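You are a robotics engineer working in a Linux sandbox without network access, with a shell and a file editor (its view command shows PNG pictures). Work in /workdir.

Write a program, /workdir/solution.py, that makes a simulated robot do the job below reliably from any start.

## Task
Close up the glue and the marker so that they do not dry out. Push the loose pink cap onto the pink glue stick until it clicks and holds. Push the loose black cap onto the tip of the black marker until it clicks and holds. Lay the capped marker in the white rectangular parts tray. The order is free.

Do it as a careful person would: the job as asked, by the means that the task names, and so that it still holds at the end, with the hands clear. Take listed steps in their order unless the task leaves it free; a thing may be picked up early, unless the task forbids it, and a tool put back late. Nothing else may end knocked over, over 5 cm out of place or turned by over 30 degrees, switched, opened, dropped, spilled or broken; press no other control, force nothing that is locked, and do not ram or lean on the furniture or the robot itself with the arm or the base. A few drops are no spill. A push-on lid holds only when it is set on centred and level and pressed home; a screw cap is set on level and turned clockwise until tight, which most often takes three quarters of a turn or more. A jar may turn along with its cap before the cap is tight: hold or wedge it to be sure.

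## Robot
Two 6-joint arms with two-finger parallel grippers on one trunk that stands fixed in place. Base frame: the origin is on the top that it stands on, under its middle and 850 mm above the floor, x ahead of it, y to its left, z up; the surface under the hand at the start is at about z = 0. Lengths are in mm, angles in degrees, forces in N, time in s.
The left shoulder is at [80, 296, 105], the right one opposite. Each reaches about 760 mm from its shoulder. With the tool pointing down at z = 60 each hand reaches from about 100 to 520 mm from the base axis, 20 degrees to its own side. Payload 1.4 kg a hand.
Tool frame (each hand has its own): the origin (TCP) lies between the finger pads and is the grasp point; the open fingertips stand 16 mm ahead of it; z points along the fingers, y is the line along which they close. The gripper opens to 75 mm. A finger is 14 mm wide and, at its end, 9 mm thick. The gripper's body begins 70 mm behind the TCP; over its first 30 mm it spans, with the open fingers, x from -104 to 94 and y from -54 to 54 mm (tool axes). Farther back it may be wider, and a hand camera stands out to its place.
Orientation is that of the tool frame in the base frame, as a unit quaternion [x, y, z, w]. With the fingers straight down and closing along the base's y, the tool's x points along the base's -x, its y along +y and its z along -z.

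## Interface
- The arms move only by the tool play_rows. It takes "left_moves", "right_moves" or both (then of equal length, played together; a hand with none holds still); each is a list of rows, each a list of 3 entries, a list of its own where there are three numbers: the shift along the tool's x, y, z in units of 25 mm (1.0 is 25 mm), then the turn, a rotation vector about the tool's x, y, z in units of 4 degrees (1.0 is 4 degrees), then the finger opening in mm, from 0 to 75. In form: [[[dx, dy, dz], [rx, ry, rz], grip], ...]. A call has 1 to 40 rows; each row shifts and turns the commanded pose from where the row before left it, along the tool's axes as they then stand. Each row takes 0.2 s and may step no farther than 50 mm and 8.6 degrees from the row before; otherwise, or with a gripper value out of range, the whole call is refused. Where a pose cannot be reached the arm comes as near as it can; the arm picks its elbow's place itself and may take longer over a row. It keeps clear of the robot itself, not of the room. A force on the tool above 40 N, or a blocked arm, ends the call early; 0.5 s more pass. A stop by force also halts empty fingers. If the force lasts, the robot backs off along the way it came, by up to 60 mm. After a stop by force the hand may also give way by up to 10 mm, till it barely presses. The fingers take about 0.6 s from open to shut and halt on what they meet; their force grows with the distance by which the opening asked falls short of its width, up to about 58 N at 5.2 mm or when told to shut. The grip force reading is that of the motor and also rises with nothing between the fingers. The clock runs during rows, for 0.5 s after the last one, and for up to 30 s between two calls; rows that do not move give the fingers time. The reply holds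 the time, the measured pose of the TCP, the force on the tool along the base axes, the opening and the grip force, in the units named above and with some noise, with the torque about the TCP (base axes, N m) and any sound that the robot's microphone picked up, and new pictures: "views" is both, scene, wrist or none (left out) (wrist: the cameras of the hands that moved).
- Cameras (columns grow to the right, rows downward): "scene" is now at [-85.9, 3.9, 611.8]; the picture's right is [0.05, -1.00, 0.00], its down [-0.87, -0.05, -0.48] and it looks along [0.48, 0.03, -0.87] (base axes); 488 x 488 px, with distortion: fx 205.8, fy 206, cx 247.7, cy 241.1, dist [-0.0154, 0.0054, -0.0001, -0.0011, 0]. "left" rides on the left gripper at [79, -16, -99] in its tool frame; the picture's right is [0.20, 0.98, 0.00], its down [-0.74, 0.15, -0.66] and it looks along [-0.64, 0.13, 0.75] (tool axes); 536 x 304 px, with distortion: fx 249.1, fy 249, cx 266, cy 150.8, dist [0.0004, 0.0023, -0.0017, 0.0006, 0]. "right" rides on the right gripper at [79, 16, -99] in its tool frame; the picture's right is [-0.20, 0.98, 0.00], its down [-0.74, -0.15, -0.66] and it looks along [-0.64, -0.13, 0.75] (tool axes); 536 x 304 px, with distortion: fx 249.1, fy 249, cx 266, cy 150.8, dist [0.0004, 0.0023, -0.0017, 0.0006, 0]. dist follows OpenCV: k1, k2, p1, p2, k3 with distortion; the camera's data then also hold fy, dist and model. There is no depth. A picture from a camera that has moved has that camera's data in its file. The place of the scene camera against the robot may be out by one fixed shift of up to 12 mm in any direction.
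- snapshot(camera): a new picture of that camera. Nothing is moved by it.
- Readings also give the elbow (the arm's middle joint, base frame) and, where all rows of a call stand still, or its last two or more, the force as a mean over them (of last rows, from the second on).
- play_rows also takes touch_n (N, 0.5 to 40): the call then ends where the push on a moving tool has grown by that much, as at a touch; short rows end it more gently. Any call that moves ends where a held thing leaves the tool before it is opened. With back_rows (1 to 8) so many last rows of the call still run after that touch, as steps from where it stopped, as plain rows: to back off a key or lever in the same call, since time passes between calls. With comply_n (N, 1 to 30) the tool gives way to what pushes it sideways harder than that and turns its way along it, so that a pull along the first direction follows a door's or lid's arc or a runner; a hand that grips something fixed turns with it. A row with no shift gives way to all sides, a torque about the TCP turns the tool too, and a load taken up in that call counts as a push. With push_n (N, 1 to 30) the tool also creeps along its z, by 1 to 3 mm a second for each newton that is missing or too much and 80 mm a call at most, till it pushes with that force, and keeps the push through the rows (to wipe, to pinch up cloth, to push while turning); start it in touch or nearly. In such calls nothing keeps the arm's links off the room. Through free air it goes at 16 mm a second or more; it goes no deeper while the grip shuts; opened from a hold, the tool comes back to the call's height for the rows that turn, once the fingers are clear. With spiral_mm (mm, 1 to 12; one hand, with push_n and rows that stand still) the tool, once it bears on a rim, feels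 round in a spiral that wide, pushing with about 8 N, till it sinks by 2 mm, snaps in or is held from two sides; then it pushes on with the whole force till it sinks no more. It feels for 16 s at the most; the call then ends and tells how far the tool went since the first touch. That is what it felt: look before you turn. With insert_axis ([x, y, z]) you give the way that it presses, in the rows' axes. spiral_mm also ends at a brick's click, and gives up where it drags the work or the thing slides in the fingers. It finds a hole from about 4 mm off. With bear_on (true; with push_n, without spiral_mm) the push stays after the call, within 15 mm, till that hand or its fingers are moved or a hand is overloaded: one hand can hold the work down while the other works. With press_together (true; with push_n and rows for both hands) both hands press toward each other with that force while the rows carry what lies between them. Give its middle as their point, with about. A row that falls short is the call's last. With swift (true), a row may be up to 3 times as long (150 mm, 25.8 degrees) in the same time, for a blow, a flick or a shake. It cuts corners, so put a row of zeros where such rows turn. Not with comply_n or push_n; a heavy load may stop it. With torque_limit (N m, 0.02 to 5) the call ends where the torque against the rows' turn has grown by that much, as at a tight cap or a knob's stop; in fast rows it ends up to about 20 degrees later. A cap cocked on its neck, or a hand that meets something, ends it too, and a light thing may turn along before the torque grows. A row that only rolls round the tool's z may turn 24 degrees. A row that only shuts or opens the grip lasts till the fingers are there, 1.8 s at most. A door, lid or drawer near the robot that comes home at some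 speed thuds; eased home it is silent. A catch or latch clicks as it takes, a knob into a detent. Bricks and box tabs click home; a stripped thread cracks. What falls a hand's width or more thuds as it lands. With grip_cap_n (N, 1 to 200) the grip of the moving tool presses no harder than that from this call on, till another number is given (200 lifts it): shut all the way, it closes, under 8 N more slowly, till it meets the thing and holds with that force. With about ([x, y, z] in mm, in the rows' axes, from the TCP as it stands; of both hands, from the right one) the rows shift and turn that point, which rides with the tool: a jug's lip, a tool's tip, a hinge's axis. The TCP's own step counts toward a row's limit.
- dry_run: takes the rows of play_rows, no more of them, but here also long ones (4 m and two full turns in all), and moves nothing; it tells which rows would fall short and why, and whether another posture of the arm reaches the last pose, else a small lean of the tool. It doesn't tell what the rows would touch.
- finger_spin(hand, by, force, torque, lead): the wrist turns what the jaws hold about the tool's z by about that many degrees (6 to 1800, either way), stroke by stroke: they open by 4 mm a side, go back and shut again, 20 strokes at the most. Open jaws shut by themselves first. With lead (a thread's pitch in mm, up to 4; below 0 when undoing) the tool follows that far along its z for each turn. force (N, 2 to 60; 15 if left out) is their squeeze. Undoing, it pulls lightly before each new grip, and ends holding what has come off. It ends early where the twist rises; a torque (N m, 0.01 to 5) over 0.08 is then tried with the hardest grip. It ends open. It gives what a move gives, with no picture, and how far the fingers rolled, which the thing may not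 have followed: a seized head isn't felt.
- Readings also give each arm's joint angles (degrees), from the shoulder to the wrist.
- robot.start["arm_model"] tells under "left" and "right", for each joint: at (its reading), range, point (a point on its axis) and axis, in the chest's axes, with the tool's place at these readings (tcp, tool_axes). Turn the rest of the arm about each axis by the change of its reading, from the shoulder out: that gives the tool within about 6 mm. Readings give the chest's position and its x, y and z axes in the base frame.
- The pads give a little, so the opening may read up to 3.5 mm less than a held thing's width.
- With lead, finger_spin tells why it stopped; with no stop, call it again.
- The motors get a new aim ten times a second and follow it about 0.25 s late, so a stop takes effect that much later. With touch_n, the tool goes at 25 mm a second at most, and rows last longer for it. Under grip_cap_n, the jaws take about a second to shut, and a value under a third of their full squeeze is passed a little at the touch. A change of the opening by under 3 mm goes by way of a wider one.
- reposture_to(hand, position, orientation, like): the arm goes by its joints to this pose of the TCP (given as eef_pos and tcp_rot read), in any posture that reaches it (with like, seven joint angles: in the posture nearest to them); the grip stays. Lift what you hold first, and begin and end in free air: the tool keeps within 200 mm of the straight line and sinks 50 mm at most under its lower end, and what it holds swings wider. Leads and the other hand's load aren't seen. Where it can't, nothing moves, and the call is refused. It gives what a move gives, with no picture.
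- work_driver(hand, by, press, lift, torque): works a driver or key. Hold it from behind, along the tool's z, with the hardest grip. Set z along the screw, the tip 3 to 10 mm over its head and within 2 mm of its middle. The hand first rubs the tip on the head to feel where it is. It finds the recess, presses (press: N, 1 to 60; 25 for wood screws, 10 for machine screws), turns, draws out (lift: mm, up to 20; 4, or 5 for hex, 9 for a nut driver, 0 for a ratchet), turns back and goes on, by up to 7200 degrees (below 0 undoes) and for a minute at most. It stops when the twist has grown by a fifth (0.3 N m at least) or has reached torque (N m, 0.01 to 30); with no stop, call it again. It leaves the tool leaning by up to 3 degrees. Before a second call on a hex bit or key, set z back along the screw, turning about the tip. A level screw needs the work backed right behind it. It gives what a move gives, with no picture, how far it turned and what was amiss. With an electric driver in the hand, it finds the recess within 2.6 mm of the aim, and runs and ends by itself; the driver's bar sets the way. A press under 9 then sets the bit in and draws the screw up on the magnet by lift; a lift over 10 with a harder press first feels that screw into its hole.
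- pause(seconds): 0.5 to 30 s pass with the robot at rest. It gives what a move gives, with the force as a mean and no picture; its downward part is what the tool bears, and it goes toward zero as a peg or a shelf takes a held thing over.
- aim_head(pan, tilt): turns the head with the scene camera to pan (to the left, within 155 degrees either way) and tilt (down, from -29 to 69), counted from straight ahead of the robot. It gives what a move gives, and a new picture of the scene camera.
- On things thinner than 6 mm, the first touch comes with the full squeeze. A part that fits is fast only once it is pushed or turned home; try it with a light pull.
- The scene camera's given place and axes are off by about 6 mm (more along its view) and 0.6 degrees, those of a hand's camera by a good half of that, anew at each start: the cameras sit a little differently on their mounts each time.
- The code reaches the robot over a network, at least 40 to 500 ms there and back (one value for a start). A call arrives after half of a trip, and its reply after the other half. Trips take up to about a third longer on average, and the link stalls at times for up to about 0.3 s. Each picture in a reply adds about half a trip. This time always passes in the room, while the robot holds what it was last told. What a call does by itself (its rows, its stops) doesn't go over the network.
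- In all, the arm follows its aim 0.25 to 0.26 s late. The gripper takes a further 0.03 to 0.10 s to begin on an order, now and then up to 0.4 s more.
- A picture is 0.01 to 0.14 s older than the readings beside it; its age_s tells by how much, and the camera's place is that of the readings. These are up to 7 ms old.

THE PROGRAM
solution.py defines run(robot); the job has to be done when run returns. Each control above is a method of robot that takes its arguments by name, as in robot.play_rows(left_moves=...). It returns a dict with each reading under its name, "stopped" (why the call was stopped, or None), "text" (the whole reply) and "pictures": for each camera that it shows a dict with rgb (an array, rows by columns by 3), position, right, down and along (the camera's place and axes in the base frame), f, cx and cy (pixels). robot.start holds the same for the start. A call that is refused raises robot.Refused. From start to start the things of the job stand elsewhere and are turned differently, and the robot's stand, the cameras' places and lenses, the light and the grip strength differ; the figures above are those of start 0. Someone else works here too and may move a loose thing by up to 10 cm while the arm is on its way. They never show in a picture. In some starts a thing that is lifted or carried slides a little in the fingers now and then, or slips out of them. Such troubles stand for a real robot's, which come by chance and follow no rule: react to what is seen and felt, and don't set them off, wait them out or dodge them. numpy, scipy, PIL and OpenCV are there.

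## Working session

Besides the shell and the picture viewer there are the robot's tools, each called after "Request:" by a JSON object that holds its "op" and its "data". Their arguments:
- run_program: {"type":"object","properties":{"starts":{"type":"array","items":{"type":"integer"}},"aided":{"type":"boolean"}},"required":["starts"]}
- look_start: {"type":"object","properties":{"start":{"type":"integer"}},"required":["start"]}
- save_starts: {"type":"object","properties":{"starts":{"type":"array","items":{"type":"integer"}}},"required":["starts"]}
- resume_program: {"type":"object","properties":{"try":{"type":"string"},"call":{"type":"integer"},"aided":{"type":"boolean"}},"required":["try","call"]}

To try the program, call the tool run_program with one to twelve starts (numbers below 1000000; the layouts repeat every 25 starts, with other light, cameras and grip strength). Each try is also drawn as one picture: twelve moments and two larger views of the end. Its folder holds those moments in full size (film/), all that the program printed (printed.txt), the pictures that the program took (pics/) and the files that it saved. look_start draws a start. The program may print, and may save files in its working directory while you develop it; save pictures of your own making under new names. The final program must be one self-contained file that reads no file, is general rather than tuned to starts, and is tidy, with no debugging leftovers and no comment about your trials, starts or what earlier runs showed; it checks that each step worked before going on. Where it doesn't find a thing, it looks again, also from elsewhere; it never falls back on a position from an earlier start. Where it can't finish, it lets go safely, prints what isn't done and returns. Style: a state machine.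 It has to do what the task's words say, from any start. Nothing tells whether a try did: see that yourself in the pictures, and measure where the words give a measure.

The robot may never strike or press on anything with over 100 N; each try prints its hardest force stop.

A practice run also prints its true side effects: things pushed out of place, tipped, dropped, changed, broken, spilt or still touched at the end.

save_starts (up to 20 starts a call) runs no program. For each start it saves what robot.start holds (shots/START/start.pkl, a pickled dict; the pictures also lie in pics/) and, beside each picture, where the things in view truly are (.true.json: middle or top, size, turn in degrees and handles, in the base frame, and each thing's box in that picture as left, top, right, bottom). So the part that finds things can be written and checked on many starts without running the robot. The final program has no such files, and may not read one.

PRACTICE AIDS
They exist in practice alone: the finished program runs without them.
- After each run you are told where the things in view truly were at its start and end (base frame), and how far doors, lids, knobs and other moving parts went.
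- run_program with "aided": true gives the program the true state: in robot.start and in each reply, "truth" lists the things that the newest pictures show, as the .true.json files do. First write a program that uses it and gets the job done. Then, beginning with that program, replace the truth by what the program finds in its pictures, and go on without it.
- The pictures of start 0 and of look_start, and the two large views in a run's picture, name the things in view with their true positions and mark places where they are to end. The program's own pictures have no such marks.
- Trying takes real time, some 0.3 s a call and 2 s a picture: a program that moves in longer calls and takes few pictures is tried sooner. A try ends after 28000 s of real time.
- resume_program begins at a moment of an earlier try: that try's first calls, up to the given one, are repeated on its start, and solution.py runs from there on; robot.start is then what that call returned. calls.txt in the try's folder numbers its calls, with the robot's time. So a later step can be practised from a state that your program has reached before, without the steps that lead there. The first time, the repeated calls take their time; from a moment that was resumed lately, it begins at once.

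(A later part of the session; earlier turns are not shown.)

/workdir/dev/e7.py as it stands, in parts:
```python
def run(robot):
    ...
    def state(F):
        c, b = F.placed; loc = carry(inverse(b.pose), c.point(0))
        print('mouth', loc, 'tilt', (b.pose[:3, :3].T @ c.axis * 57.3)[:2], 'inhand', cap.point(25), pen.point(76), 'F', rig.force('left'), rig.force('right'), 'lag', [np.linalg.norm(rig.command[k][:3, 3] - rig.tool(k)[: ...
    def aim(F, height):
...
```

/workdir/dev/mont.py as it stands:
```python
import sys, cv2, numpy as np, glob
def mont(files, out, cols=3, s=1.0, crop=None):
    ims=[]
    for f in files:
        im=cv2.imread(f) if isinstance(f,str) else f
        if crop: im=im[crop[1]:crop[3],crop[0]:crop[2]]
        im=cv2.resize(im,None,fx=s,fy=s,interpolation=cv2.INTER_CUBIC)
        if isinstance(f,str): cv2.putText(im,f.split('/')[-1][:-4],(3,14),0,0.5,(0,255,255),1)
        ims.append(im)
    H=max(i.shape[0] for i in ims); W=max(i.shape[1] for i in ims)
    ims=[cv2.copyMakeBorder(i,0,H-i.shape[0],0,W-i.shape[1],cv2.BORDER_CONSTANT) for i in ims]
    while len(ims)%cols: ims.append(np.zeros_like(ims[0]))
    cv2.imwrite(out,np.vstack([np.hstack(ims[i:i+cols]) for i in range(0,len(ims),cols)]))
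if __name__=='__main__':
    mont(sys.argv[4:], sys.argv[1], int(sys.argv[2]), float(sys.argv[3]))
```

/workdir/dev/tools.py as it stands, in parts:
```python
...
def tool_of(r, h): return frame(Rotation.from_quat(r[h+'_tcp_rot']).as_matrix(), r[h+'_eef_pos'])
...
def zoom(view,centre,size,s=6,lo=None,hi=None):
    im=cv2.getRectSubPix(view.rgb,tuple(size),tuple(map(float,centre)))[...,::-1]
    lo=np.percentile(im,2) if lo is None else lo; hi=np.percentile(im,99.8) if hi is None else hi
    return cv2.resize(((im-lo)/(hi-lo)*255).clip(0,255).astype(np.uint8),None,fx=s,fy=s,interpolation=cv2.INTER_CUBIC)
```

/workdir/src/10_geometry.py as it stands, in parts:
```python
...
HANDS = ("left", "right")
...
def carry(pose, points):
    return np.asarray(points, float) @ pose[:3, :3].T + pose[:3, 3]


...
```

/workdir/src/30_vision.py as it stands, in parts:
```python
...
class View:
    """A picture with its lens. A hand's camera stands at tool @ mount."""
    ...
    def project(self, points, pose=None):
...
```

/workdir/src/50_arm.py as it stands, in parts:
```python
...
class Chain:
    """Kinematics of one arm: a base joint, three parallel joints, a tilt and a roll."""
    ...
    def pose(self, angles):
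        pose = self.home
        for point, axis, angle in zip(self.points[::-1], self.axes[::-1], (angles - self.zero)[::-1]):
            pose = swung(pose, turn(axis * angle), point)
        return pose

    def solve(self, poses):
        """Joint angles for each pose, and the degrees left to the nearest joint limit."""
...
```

```bash
cd /workdir && sed -i "s/np.linalg.norm(rig.command\[k\]\[:3, 3\] - rig.tool(k)\[:3, 3\]).round(1)/float(np.linalg.norm(rig.command[k][:3, 3] - rig.tool(k)[:3, 3]).round(1))/" dev/e7.py; sed 's/np.float64//g; s/inhand.*F \[/F [/' runs/012_start20/printed.txt | grep -v "^  fit \(1[0-9]\|[23][0-9]\)" | cut -c1-190 | head -48; python dev/mont.py /tmp/m.png 4 1 runs/012_start20/fit00[0378]?.png runs/012_start20/fit01[13]?.png runs/012_start20/fit027?.png runs/012_start20/fit006?.png
```

```text
left [  81.94  -16.92 -100.22] 0.5878378378378378
right [  82.15   18.17 -100.25] 0.6351351351351351
room left [12.28 14.24]
  fit 0 ['marker'] 25 l0:0.82/123 l[-0.4 -0.8  2.8 -2.9 -0.  -0.1] 1.3s
  fit 1 ['marker'] 6 l0:0.87/138 l[-0.2 -0.4 -3.5 -4.2 -0.1 -0. ] 0.3s
  fit 2 ['marker'] 4 l0:0.84/133 l[ 0.  -0.2 -4.6 -4.8 -0.2  0. ] 0.2s
[-1.23 -1.18 10.13] [ 1.   -0.   -0.01]
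  fit 3 ['marker'] 6 l0:0.86/72 l[ 0. -0. -0.  0.  0. -0.] 0.1s
[-2.76 -0.47  9.15] [ 1.    0.01 -0.01] 14.4
room left [ 8.59 12.28]
room right [12.28 34.78]
  fit 4 ['black cap'] 25 r0:1.00/52 r[ 0.3  0.7  0.5 -3.  -0.7  0. ] 0.1s
  fit 5 ['black cap'] 6 r0:1.00/52 r[-0.4 -0.4 -0.2 -2.6 -1.   0.3] 0.1s
  fit 6 ['black cap'] 4 r0:1.00/52 r[ 0.   0.1 -1.  -2.9 -0.7 -0.3] 0.1s
[ 2.88 -0.79  5.98] [-0.5  -0.   -0.87]
  fit 7 ['black cap'] 6 r0:1.00/28 r[ 0. -0.  0.  0.  0.  0.] 0.1s
[ 2.17 -0.34  5.51] [-0.52 -0.02 -0.85] 14.6
room right [38.63 44.55]
  ! 36.0 None ['the right forearm leant on something, up to 9 N']
room left [12.29 43.95]
  ! 43.1 None ['the right forearm leant on something, up to 9 N']
  ! 44.1 None ['the right forearm leant on something, up to 9 N']
  fit 8 ['black cap', 'marker'] 25 l1:0.90/76 r0:1.00/28 l0:0.89/16 r1:0.84/42 l[-2.1 -0.2 -2.4 -0.  -1.1 -0.1] r[2.1 0.2 2.4 0.1 0.3 0. ] 1.0s
mouth [  0.09   9.15 135.74] tilt [2.22 7.65] F [ 0.3 -0.3  0.7] [-0.2  1.1  1.6] lag [(1.8), (10.7)]
  fit 9 ['black cap', 'marker'] 4 l1:0.87/73 r0:1.00/28 l0:0.84/16 r1:0.80/45 l[-2.3  0.1 -2.4  0.4 -1.  -0.1] r[ 2.3 -0.1  2.4 -0.2  0.3 -0. ] 0.9s
mouth [ -2.85  -1.06 132.06] tilt [0.23 0.51] F [1.2 0.7 0.9] [-0.7  3.6  1.2] lag [(1.9), (12.5)]
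mouth [  1.48   0.37 127.19] tilt [-0.51 -0.58] F [-0.2  0.7 -0.4] [-1.3  2.3  1. ] lag [(1.9), (10.3)]
mouth [  0.43  -0.08 121.29] tilt [-0.48 -0.13] F [0.4 0.3 0.3] [-0.1 -3.3 -0.7] lag [(2.0), (10.5)]
mouth [ -0.49  -0.05 119.59] tilt [ 0.02 -0.29] F [-0.9 -0.3  0.2] [0.2 1.2 1.4] lag [(2.0), (10.2)]
mouth [ -0.52  -0.7  114.5 ] tilt [-0.09  0.26] F [-0.3  0.1  0.3] [-1.1 -2.8 -0.6] lag [(2.0), (10.8)]
mouth [ -0.57   0.04 111.54] tilt [ 0.13 -0.1 ] F [-1.1  1.2  0.8] [-1.1  0.1  1.2] lag [(2.0), (10.5)]
mouth [ -0.05  -0.9  108.66] tilt [ 0.03 -0.2 ] F [0.  0.5 1. ] [-1.6  2.   0.9] lag [(2.0), (9.9)]
mouth [ -0.14  -0.44 106.87] tilt [ 0.11 -0.01] F [-0.5  0.5 -0.2] [-1.4 -0.4  1. ] lag [(2.4), (9.9)]
mouth [  0.09  -0.23 103.76] tilt [0.16 0.03] F [0.7 0.8 0.2] [-0.4 -1.8  0.2] lag [(2.4), (9.3)]
mouth [ -0.06  -0.36 100.03] tilt [-0.11  0.17] F [-0.2  0.6  0.4] [-1.5 -0.2  0.8] lag [(2.4), (10.1)]
mouth [-0.02 -0.36 97.39] tilt [-0.13  0.2 ] F [-0.3  0.4 -0.3] [-0.7 -1.6  0.5] lag [(2.4), (9.6)]
mouth [-0.03 -0.48 94.3 ] tilt [-0.11  0.53] F [ 0.5  0.2 -0.9] [-2.2  0.8  1.4] lag [(3.1), (10.0)]
mouth [-0.12 -0.52 94.23] tilt [0.01 1.33] F [ 1.3  1.4 -0.3] [-2.4 -0.8  2.4] lag [(4.9), (10.2)]
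mouth [-0.18 -0.54 94.19] tilt [0.32 1.95] F [ 1.8  2.  -0.9] [-3.1 -1.3  3. ] lag [(7.2), (9.9)]
mouth [-0.22 -0.64 94.34] tilt [0.32 2.95] F [ 2.4  2.6 -1.1] [-4.  -3.3  2.2] lag [(10.0), (10.9)]
mouth [-0.23 -0.79 94.27] tilt [0.41 3.49] F [ 3.5  2.4 -1. ] [-5.3 -3.4  2.6] lag [(11.6), (10.7)]
mouth [-0.24 -0.87 93.43] tilt [0.41 4.54] F [ 4.6  3.6 -1.8] [-6.3 -1.5  3.1] lag [(14.2), (10.9)]
mouth [-0.22 -1.02 93.28] tilt [0.62 5.38] F [ 4.5  3.2 -1.2] [-7.1 -4.4  3.5] lag [(17.3), (12.1)]
mouth [-0.3  -1.1  93.07] tilt [0.88 6.06] F [ 4.2  3.7 -4.3] [-6.1 -4.9  4.3] lag [(19.3), (12.5)]
mouth [-0.24 -0.78 93.63] tilt [0.63 4.11] F [ 3.8  3.7 -1.9] [-2.8 -2.5 -1.4] lag [(14.9), (12.5)]
mouth [-0.25 -0.51 94.22] tilt [0.31 2.  ] F [ 0.6  1.4 -1.2] [ 0.2 -1.6 -1.4] lag [(9.2), (11.8)]
mouth [-0.17 -0.22 94.8 ] tilt [-0.4  -0.08] F [0.2 1.3 0.3] [ 1.6 -3.  -1.3] lag [(3.6), (12.2)]
```

View /tmp/m.png

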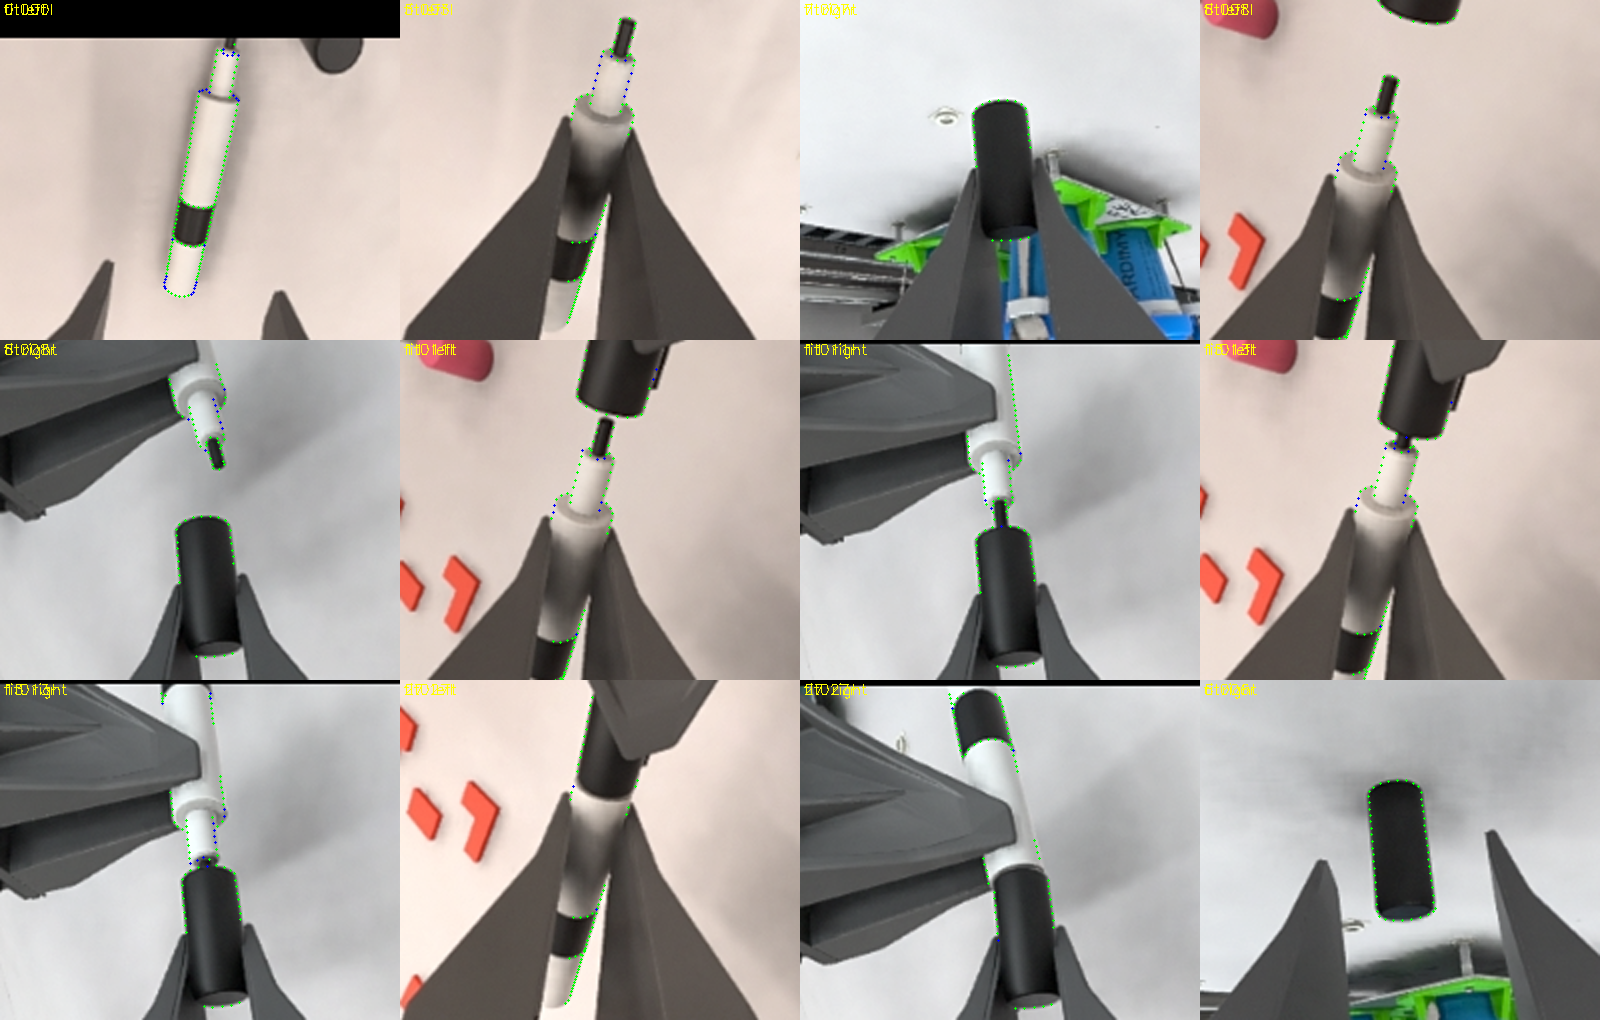

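```bash
cd /workdir && cat > dev/t6.py <<'E'
from tools import *
s=pickle.load(open(f'/workdir/shots/20/start.pkl','rb'))
C={h:Chain(s['arm_model'][h],np.array(s['chest position'])) for h in HANDS}
L=pickle.load(open('/workdir/runs/012_start20/log.pkl','rb'))
h='left'; c=C[h]
for i,(r,cmd,hs) in enumerate(L):
    if i<len(L)-13: continue
    T=tool_of(r,h); qc=c.solve(cmd[h])[0][0]; qm=c.solve(T)[0][0]
    J=[]; P=c.pose(qm); p=carry(P,[15,0,9])
    for j in range(6):
        Q=c.pose(qm+np.eye(6)[j]*.01); J.append((carry(Q,[15,0,9])-p)/1000/np.radians(.01))
    print(i,np.array(r[h+'_wrist_force']),'dq',(qc-qm),'lever',np.array(J)@T[:3,0])
print(L[-1][0]['right_elbow'],L[-1][0]['right_joint angles'],tool_of(L[-1][0],'right'))
ims=[]
for k in (0,1,3,20):
    s=pickle.load(open(f'/workdir/shots/{k}/start.pkl','rb')); v=View(s['pictures']['scene']); im=v.rgb[...,::-1].astype(np.uint8).copy()
    for z in range(0,560,20):
        for y in (-16,16):
            cv2.circle(im,tuple(v.project([15,y,z]).round().astype(int).tolist()),1,(0,255,0),-1)
    ims.append(im[240:,100:400]); print(v.pose[:3,3],s['head pan, tilt'])
mont(ims+[cv2.imread(sorted(glob.glob('/workdir/runs/012_start20/film/*'))[-2])],'/tmp/m.png',5,1)
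E
python dev/t6.py
```

```text
26 [-0.2  0.6  0.4] dq [ 0.01 -0.03 -0.06  0.14 -0.69  0.08] lever [ 0.31 -0.11  0.08  0.1  -0.15 -0.  ]
27 [-0.3  0.4 -0.3] dq [ 0.01 -0.03 -0.06  0.14 -0.69  0.08] lever [ 0.31 -0.11  0.08  0.1  -0.15 -0.  ]
28 [ 0.5  0.2 -0.9] dq [ 0.05 -0.01 -0.15  0.26 -0.82  0.04] lever [ 0.31 -0.11  0.08  0.1  -0.15 -0.  ]
29 [ 1.3  1.4 -0.3] dq [ 0.06  0.01 -0.13  0.45 -1.42 -0.01] lever [ 0.31 -0.1   0.08  0.1  -0.15 -0.  ]
30 [ 1.8  2.  -0.9] dq [ 0.17 -0.07 -0.06  0.65 -1.89  0.16] lever [ 0.31 -0.1   0.08  0.1  -0.15 -0.  ]
31 [ 2.4  2.6 -1.1] dq [ 0.21  0.03 -0.17  0.97 -2.8  -0.02] lever [ 0.31 -0.1   0.09  0.1  -0.15 -0.  ]
32 [ 3.5  2.4 -1. ] dq [ 0.25 -0.01 -0.1   1.11 -3.21  0.07] lever [ 0.31 -0.09  0.09  0.1  -0.15 -0.  ]
33 [ 4.6  3.6 -1.8] dq [ 0.28  0.11 -0.27  1.56 -4.   -0.08] lever [ 0.32 -0.09  0.09  0.1  -0.15 -0.  ]
34 [ 4.5  3.2 -1.2] dq [ 0.39 -0.04 -0.13  1.79 -4.64  0.  ] lever [ 0.32 -0.09  0.09  0.1  -0.15 -0.  ]
35 [ 4.2  3.7 -4.3] dq [ 0.41  0.01 -0.2   2.16 -5.22  0.06] lever [ 0.32 -0.08  0.1   0.1  -0.15 -0.  ]
36 [ 3.8  3.7 -1.9] dq [ 0.3  -0.02 -0.12  1.42 -4.14  0.16] lever [ 0.32 -0.09  0.09  0.1  -0.15 -0.  ]
37 [ 0.6  1.4 -1.2] dq [ 0.17 -0.08 -0.09  0.92 -2.49  0.11] lever [ 0.31 -0.1   0.09  0.1  -0.15 -0.  ]
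38 [0.2 1.3 0.3] dq [ 0.02 -0.07 -0.18  0.42 -0.88  0.11] lever [ 0.31 -0.11  0.08  0.1  -0.15 -0.  ]
[54.6, -349.8, 359.6] [86.4, -15.5, 0.0, 143.7, 9.1, 124.1, -84.4] [[  0.79  -0.12   0.6  208.  ]
 [ -0.5   -0.69   0.53  -5.9 ]
 [  0.35  -0.72  -0.61 114.5 ]
 [  0.     0.     0.     1.  ]]
[-85.9   3.9 611.8] [3.1, 61.0]
[-75.2  23.4 626.7] [15.4, 50.5]
[-74.4 -10.8 624.6] [-7.2, 51.9]
[-65.2  -9.6 637.7] [-5.8, 43.6]
```

View /tmp/m.png

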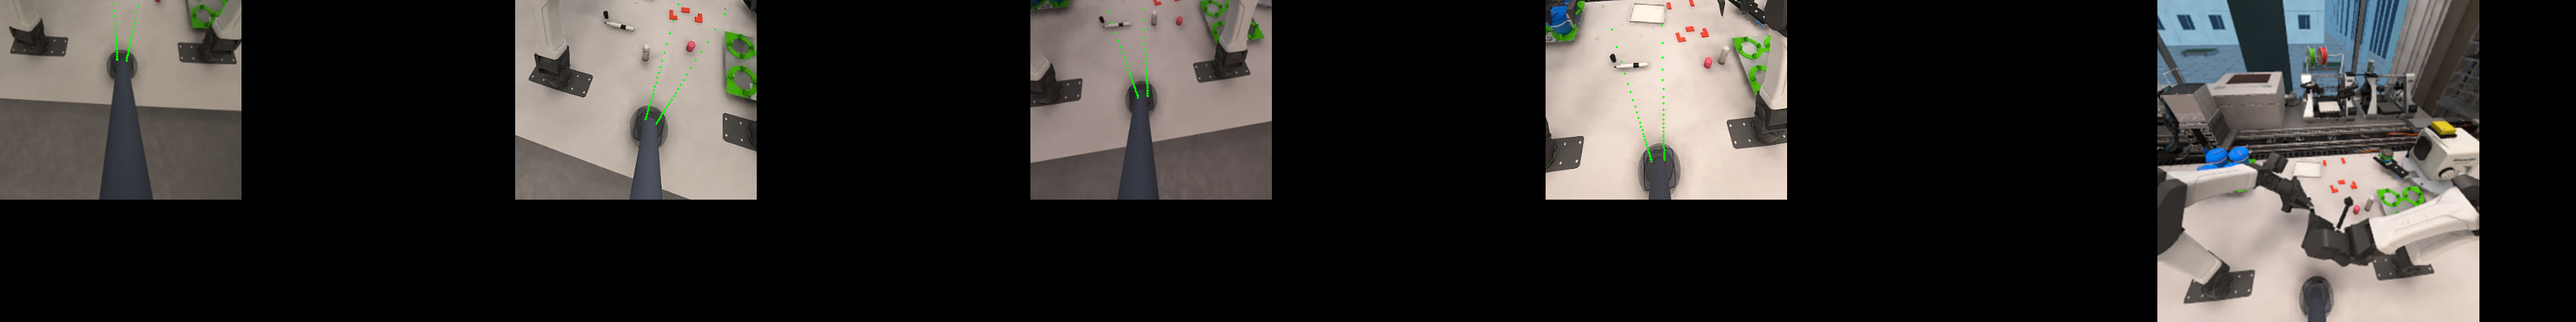

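```bash
cd /workdir && ls runs/012_start20/film; python - <<'E'
import sys; sys.path.insert(0,'dev')
from tools import *
fs=sorted(glob.glob('/workdir/runs/012_start20/film/*'))
print([cv2.imread(f).shape for f in fs])
mont([cv2.resize(cv2.imread(f),(700,700),interpolation=cv2.INTER_CUBIC) for f in fs[4:6]]+[cv2.resize(cv2.imread(fs[-1]),(700,700))],'/tmp/m.png',3)
L=pickle.load(open('/workdir/runs/012_start20/log.pkl','rb'))
for r,cmd,hs in L[12:19]:
    print(r['time_s'],hs,r['right_joint angles'],cmd['right'][:3,3],r['right_eef_pos'],r['right_wrist_force'],[l for l in r['text'].split('\n') if not l.startswith(('left_','right_','chest','head','time'))])
E
```

```text
00_0s.png
01_8s.png
02_19s.png
03_25s.png
04_36s.png
05_43s.png
06_55s.png
07_61s.png
08_74s.png
09_81s.png
10_92s.png
11_93s.png
[(400, 640, 3), (400, 640, 3), (400, 640, 3), (400, 640, 3), (400, 640, 3), (400, 640, 3), (400, 640, 3), (400, 640, 3), (400, 640, 3), (400, 640, 3), (400, 640, 3), (400, 640, 3)]
29.6 ['right'] [58.6, 35.6, 0.0, 82.0, 30.3, 87.6, 0.6] [319.35 136.94  31.8 ] [319.1, 138.3, 32.4] [0.2, -0.5, 1.3] ["right joints allow a turn about the tool's z of: [120.0, -120.0]"]
30.9 ['right'] [58.4, 33.8, 0.0, 67.2, 47.0, 87.5, 0.5] [319.35 136.94 111.8 ] [319.8, 137.4, 109.7] [-0.9, -1.9, -1.9] ["right joints allow a turn about the tool's z of: [120.0, -120.0]"]
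36.0 ['right'] [102.1, -12.4, 0.0, 125.1, 40.6, 129.8, -59.5] [130.   -20.46 155.66] [135.8, -5.6, 154.9] [3.2, 6.0, 1.1] ["right hand out of reach, approached as far as the arm can: row 21 (row 21: the arm would meet the robot's body; short by 5.0 mm and 2.0 degrees)", "right joints allow a turn about the tool's z of: [190.0, 0.0]", 'the right forearm leant on something, up to 9 N']
43.1 ['left'] [102.1, -12.4, 0.0, 125.2, 40.5, 129.8, -59.5] [130.   -20.46 155.66] [135.8, -5.5, 154.8] [4.2, 2.8, 0.8] ["left joints allow a turn about the tool's z of: [190.0, -50.0]", 'the right forearm leant on something, up to 9 N']
44.1 ['right'] [94.0, -13.5, 0.0, 131.1, 30.8, 126.4, -69.0] [166.54 -14.02 140.68] [171.8, -5.5, 136.9] [-0.2, 1.1, 1.6] ["right joints allow a turn about the tool's z of: [200.0, -40.0]", 'the right forearm leant on something, up to 9 N']
46.7 ['right'] [95.9, -17.0, 0.0, 141.8, 17.7, 130.5, -75.6] [169.57 -22.43 130.23] [171.6, -12.2, 123.4] [-0.7, 3.6, 1.2] ["right joints allow a turn about the tool's z of: [210.0, -40.0]"]
48.9 ['right'] [94.4, -17.9, 0.0, 142.7, 16.0, 130.3, -78.1] [176.19 -21.98 131.15] [178.9, -13.5, 125.9] [-1.3, 2.3, 1.0] ["right joints allow a turn about the tool's z of: [210.0, -30.0]"]
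```

View /tmp/m.png

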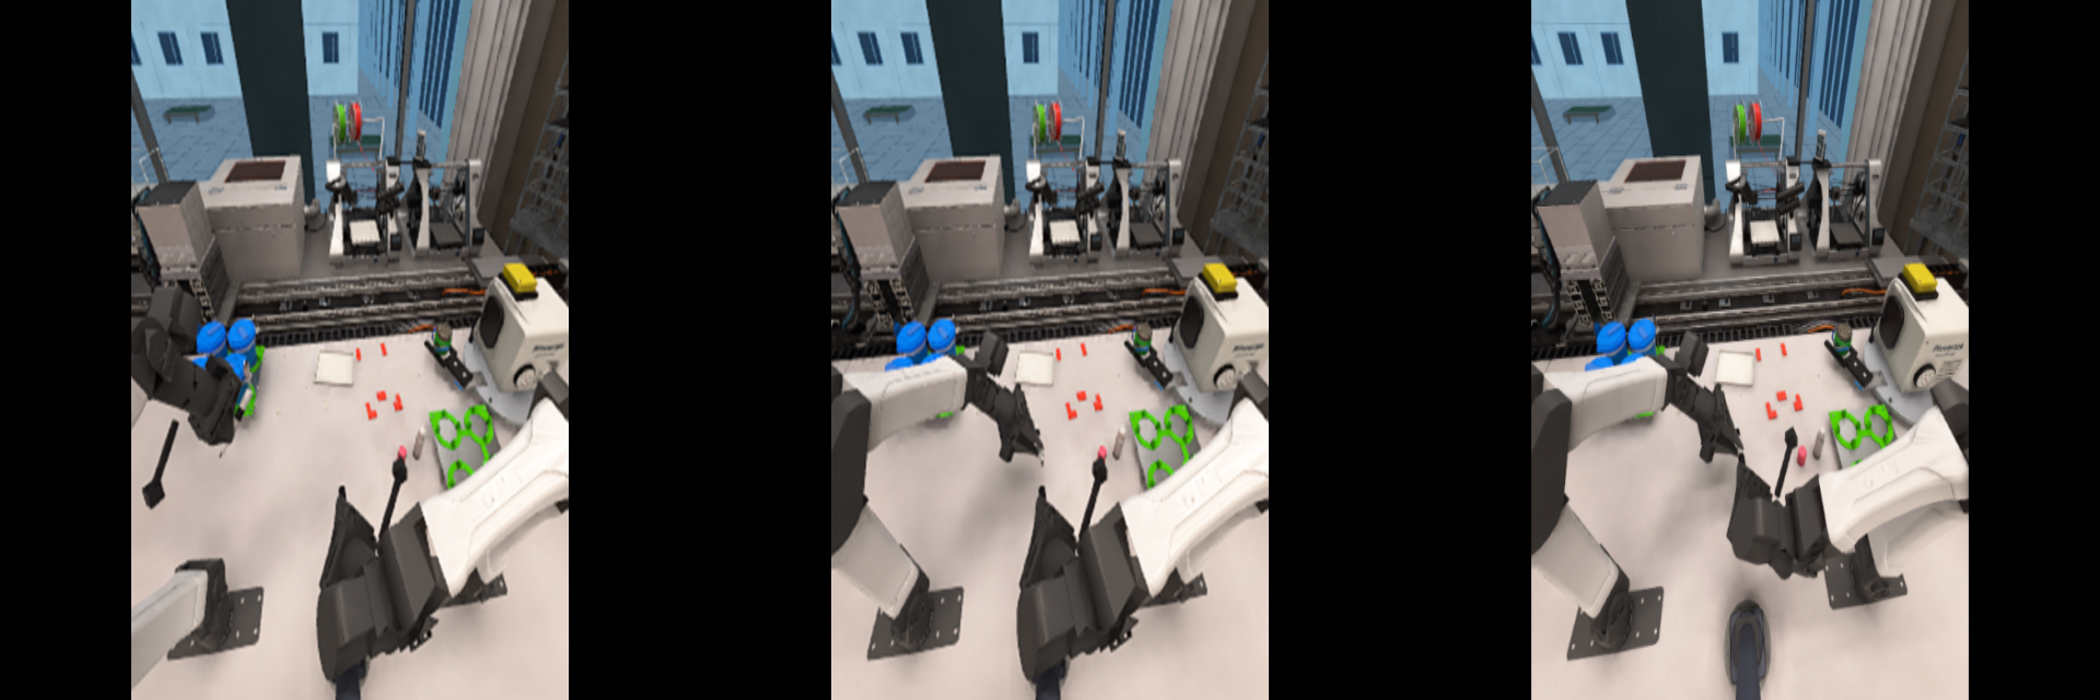

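```bash
cd /workdir && cat > dev/t7.py <<'E'
from tools import *
ims=[]
for k in range(25):
    t=json.load(open(f'/workdir/shots/{k}/pics/000_left.true.json'))['things']
    b=[x['box'] for x in t if x['name']=='puzzle tray']
    if b and (b[0][2]-b[0][0])>110: ims.append(f'/workdir/shots/{k}/pics/000_left.png')
print(len(ims)); mont(ims[:6],'/tmp/m.png',3,1.2)
E
python dev/t7.py
```

```text
14
```

View /tmp/m.png

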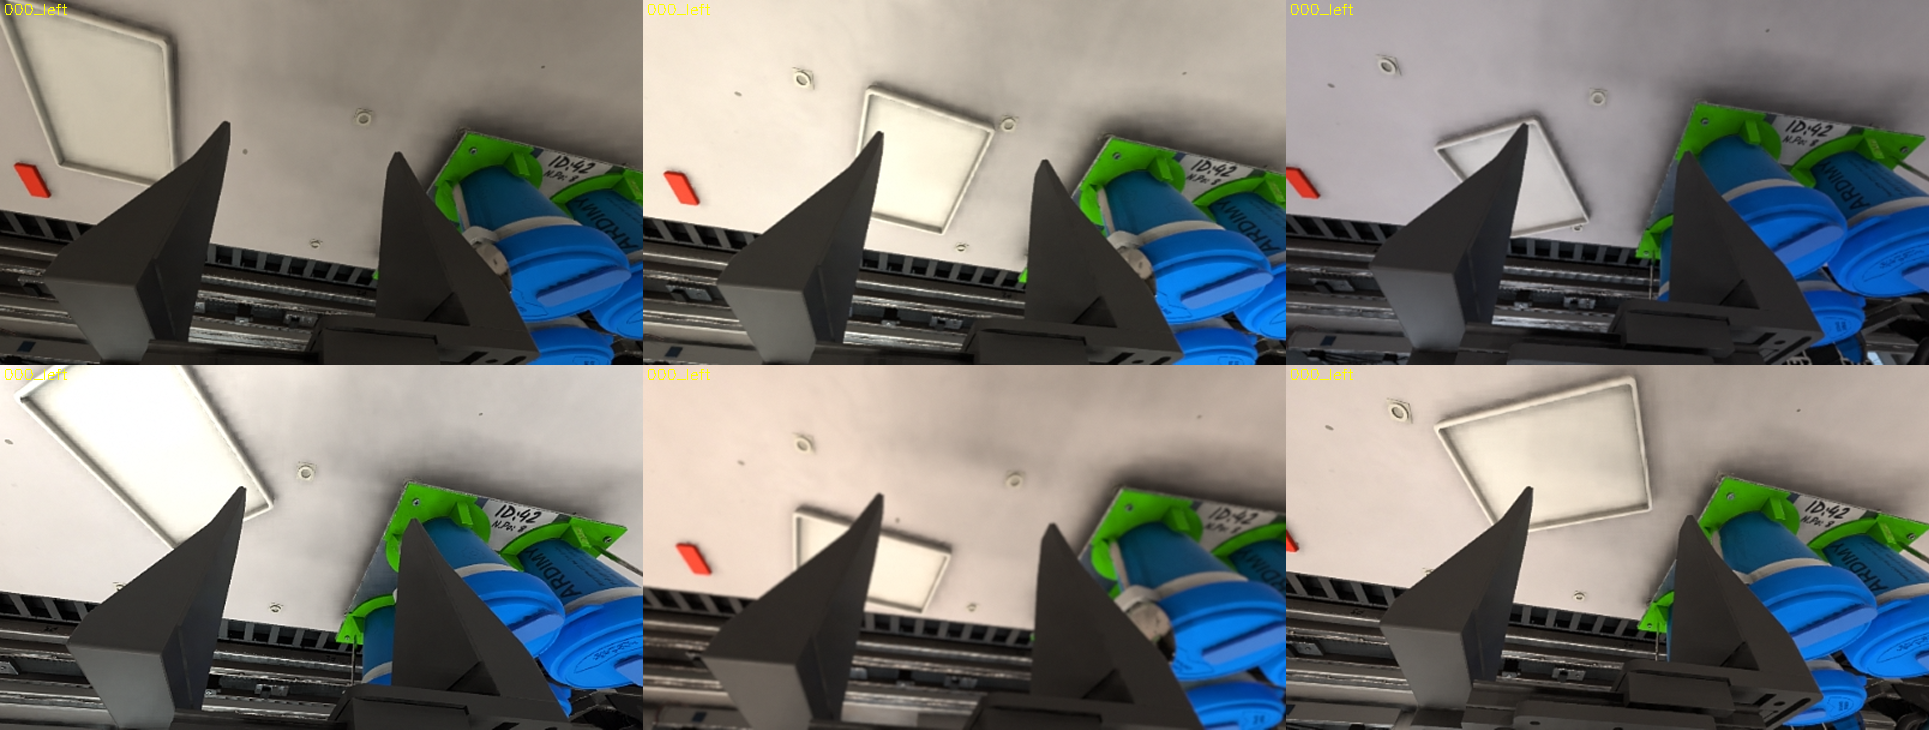

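Request:
{"op": "save_starts", "data": {"starts": [25,26,27,28,29,30,31,32,33,34,35,36,37,38,39,40,41,42,43,44]}}

```text
shots/25: start.pkl, pics/000_scene.true.json, pics/000_right.true.json, pics/000_left.true.json
shots/26: start.pkl, pics/000_scene.true.json, pics/000_right.true.json, pics/000_left.true.json
shots/27: start.pkl, pics/000_scene.true.json, pics/000_right.true.json, pics/000_left.true.json
shots/28: start.pkl, pics/000_scene.true.json, pics/000_right.true.json, pics/000_left.true.json
shots/29: start.pkl, pics/000_scene.true.json, pics/000_right.true.json, pics/000_left.true.json
shots/30: start.pkl, pics/000_scene.true.json, pics/000_right.true.json, pics/000_left.true.json
shots/31: start.pkl, pics/000_scene.true.json, pics/000_right.true.json, pics/000_left.true.json
shots/32: start.pkl, pics/000_scene.true.json, pics/000_right.true.json, pics/000_left.true.json
shots/33: start.pkl, pics/000_scene.true.json, pics/000_right.true.json, pics/000_left.true.json
shots/34: start.pkl, pics/000_scene.true.json, pics/000_right.true.json, pics/000_left.true.json
shots/35: start.pkl, pics/000_scene.true.json, pics/000_right.true.json, pics/000_left.true.json
shots/36: start.pkl, pics/000_scene.true.json, pics/000_right.true.json, pics/000_left.true.json
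shots/37: start.pkl, pics/000_scene.true.json, pics/000_right.true.json, pics/000_left.true.json
shots/38: start.pkl, pics/000_scene.true.json, pics/000_right.true.json, pics/000_left.true.json
shots/39: start.pkl, pics/000_scene.true.json, pics/000_right.true.json, pics/000_left.true.json
shots/40: start.pkl, pics/000_scene.true.json, pics/000_right.true.json, pics/000_left.true.json
shots/41: start.pkl, pics/000_scene.true.json, pics/000_right.true.json, pics/000_left.true.json
shots/42: start.pkl, pics/000_scene.true.json, pics/000_right.true.json, pics/000_left.true.json
shots/43: start.pkl, pics/000_scene.true.json, pics/000_right.true.json, pics/000_left.true.json
shots/44: start.pkl, pics/000_scene.true.json, pics/000_right.true.json, pics/000_left.true.json
```

Request:
{"op": "save_starts", "data": {"starts": [45,46,47,48,49,50,51,52,53,54,55,56,57,58,59,60,61,62,63,64]}}

```text
shots/45: start.pkl, pics/000_scene.true.json, pics/000_right.true.json, pics/000_left.true.json
shots/46: start.pkl, pics/000_scene.true.json, pics/000_right.true.json, pics/000_left.true.json
shots/47: start.pkl, pics/000_scene.true.json, pics/000_right.true.json, pics/000_left.true.json
shots/48: start.pkl, pics/000_scene.true.json, pics/000_right.true.json, pics/000_left.true.json
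shots/49: start.pkl, pics/000_scene.true.json, pics/000_right.true.json, pics/000_left.true.json
shots/50: start.pkl, pics/000_scene.true.json, pics/000_right.true.json, pics/000_left.true.json
shots/51: start.pkl, pics/000_scene.true.json, pics/000_right.true.json, pics/000_left.true.json
shots/52: start.pkl, pics/000_scene.true.json, pics/000_right.true.json, pics/000_left.true.json
shots/53: start.pkl, pics/000_scene.true.json, pics/000_right.true.json, pics/000_left.true.json
shots/54: start.pkl, pics/000_scene.true.json, pics/000_right.true.json, pics/000_left.true.json
shots/55: start.pkl, pics/000_scene.true.json, pics/000_right.true.json, pics/000_left.true.json
shots/56: start.pkl, pics/000_scene.true.json, pics/000_right.true.json, pics/000_left.true.json
shots/57: start.pkl, pics/000_scene.true.json, pics/000_right.true.json, pics/000_left.true.json
shots/58: start.pkl, pics/000_scene.true.json, pics/000_right.true.json, pics/000_left.true.json
shots/59: start.pkl, pics/000_scene.true.json, pics/000_right.true.json, pics/000_left.true.json
shots/60: start.pkl, pics/000_scene.true.json, pics/000_right.true.json, pics/000_left.true.json
shots/61: start.pkl, pics/000_scene.true.json, pics/000_right.true.json, pics/000_left.true.json
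shots/62: start.pkl, pics/000_scene.true.json, pics/000_right.true.json, pics/000_left.true.json
shots/63: start.pkl, pics/000_scene.true.json, pics/000_right.true.json, pics/000_left.true.json
shots/64: start.pkl, pics/000_scene.true.json, pics/000_right.true.json, pics/000_left.true.json
```

```bash
cd /workdir && cat > dev/t7.py <<'E'
from tools import *
ims=[]
for k in (25,27,33,37,44,49,56,62):
    s=pickle.load(open(f'/workdir/shots/{k}/start.pkl','rb')); v=View(s['pictures']['scene'])
    v.rgb=v.rgb/v.table
    ims.append(zoom(v,v.project([370,20,0]),(160,130),3,0.1,1.3))
mont(ims,'/tmp/m.png',4,1)
E
python dev/t7.py
```

```text
(no output)
```

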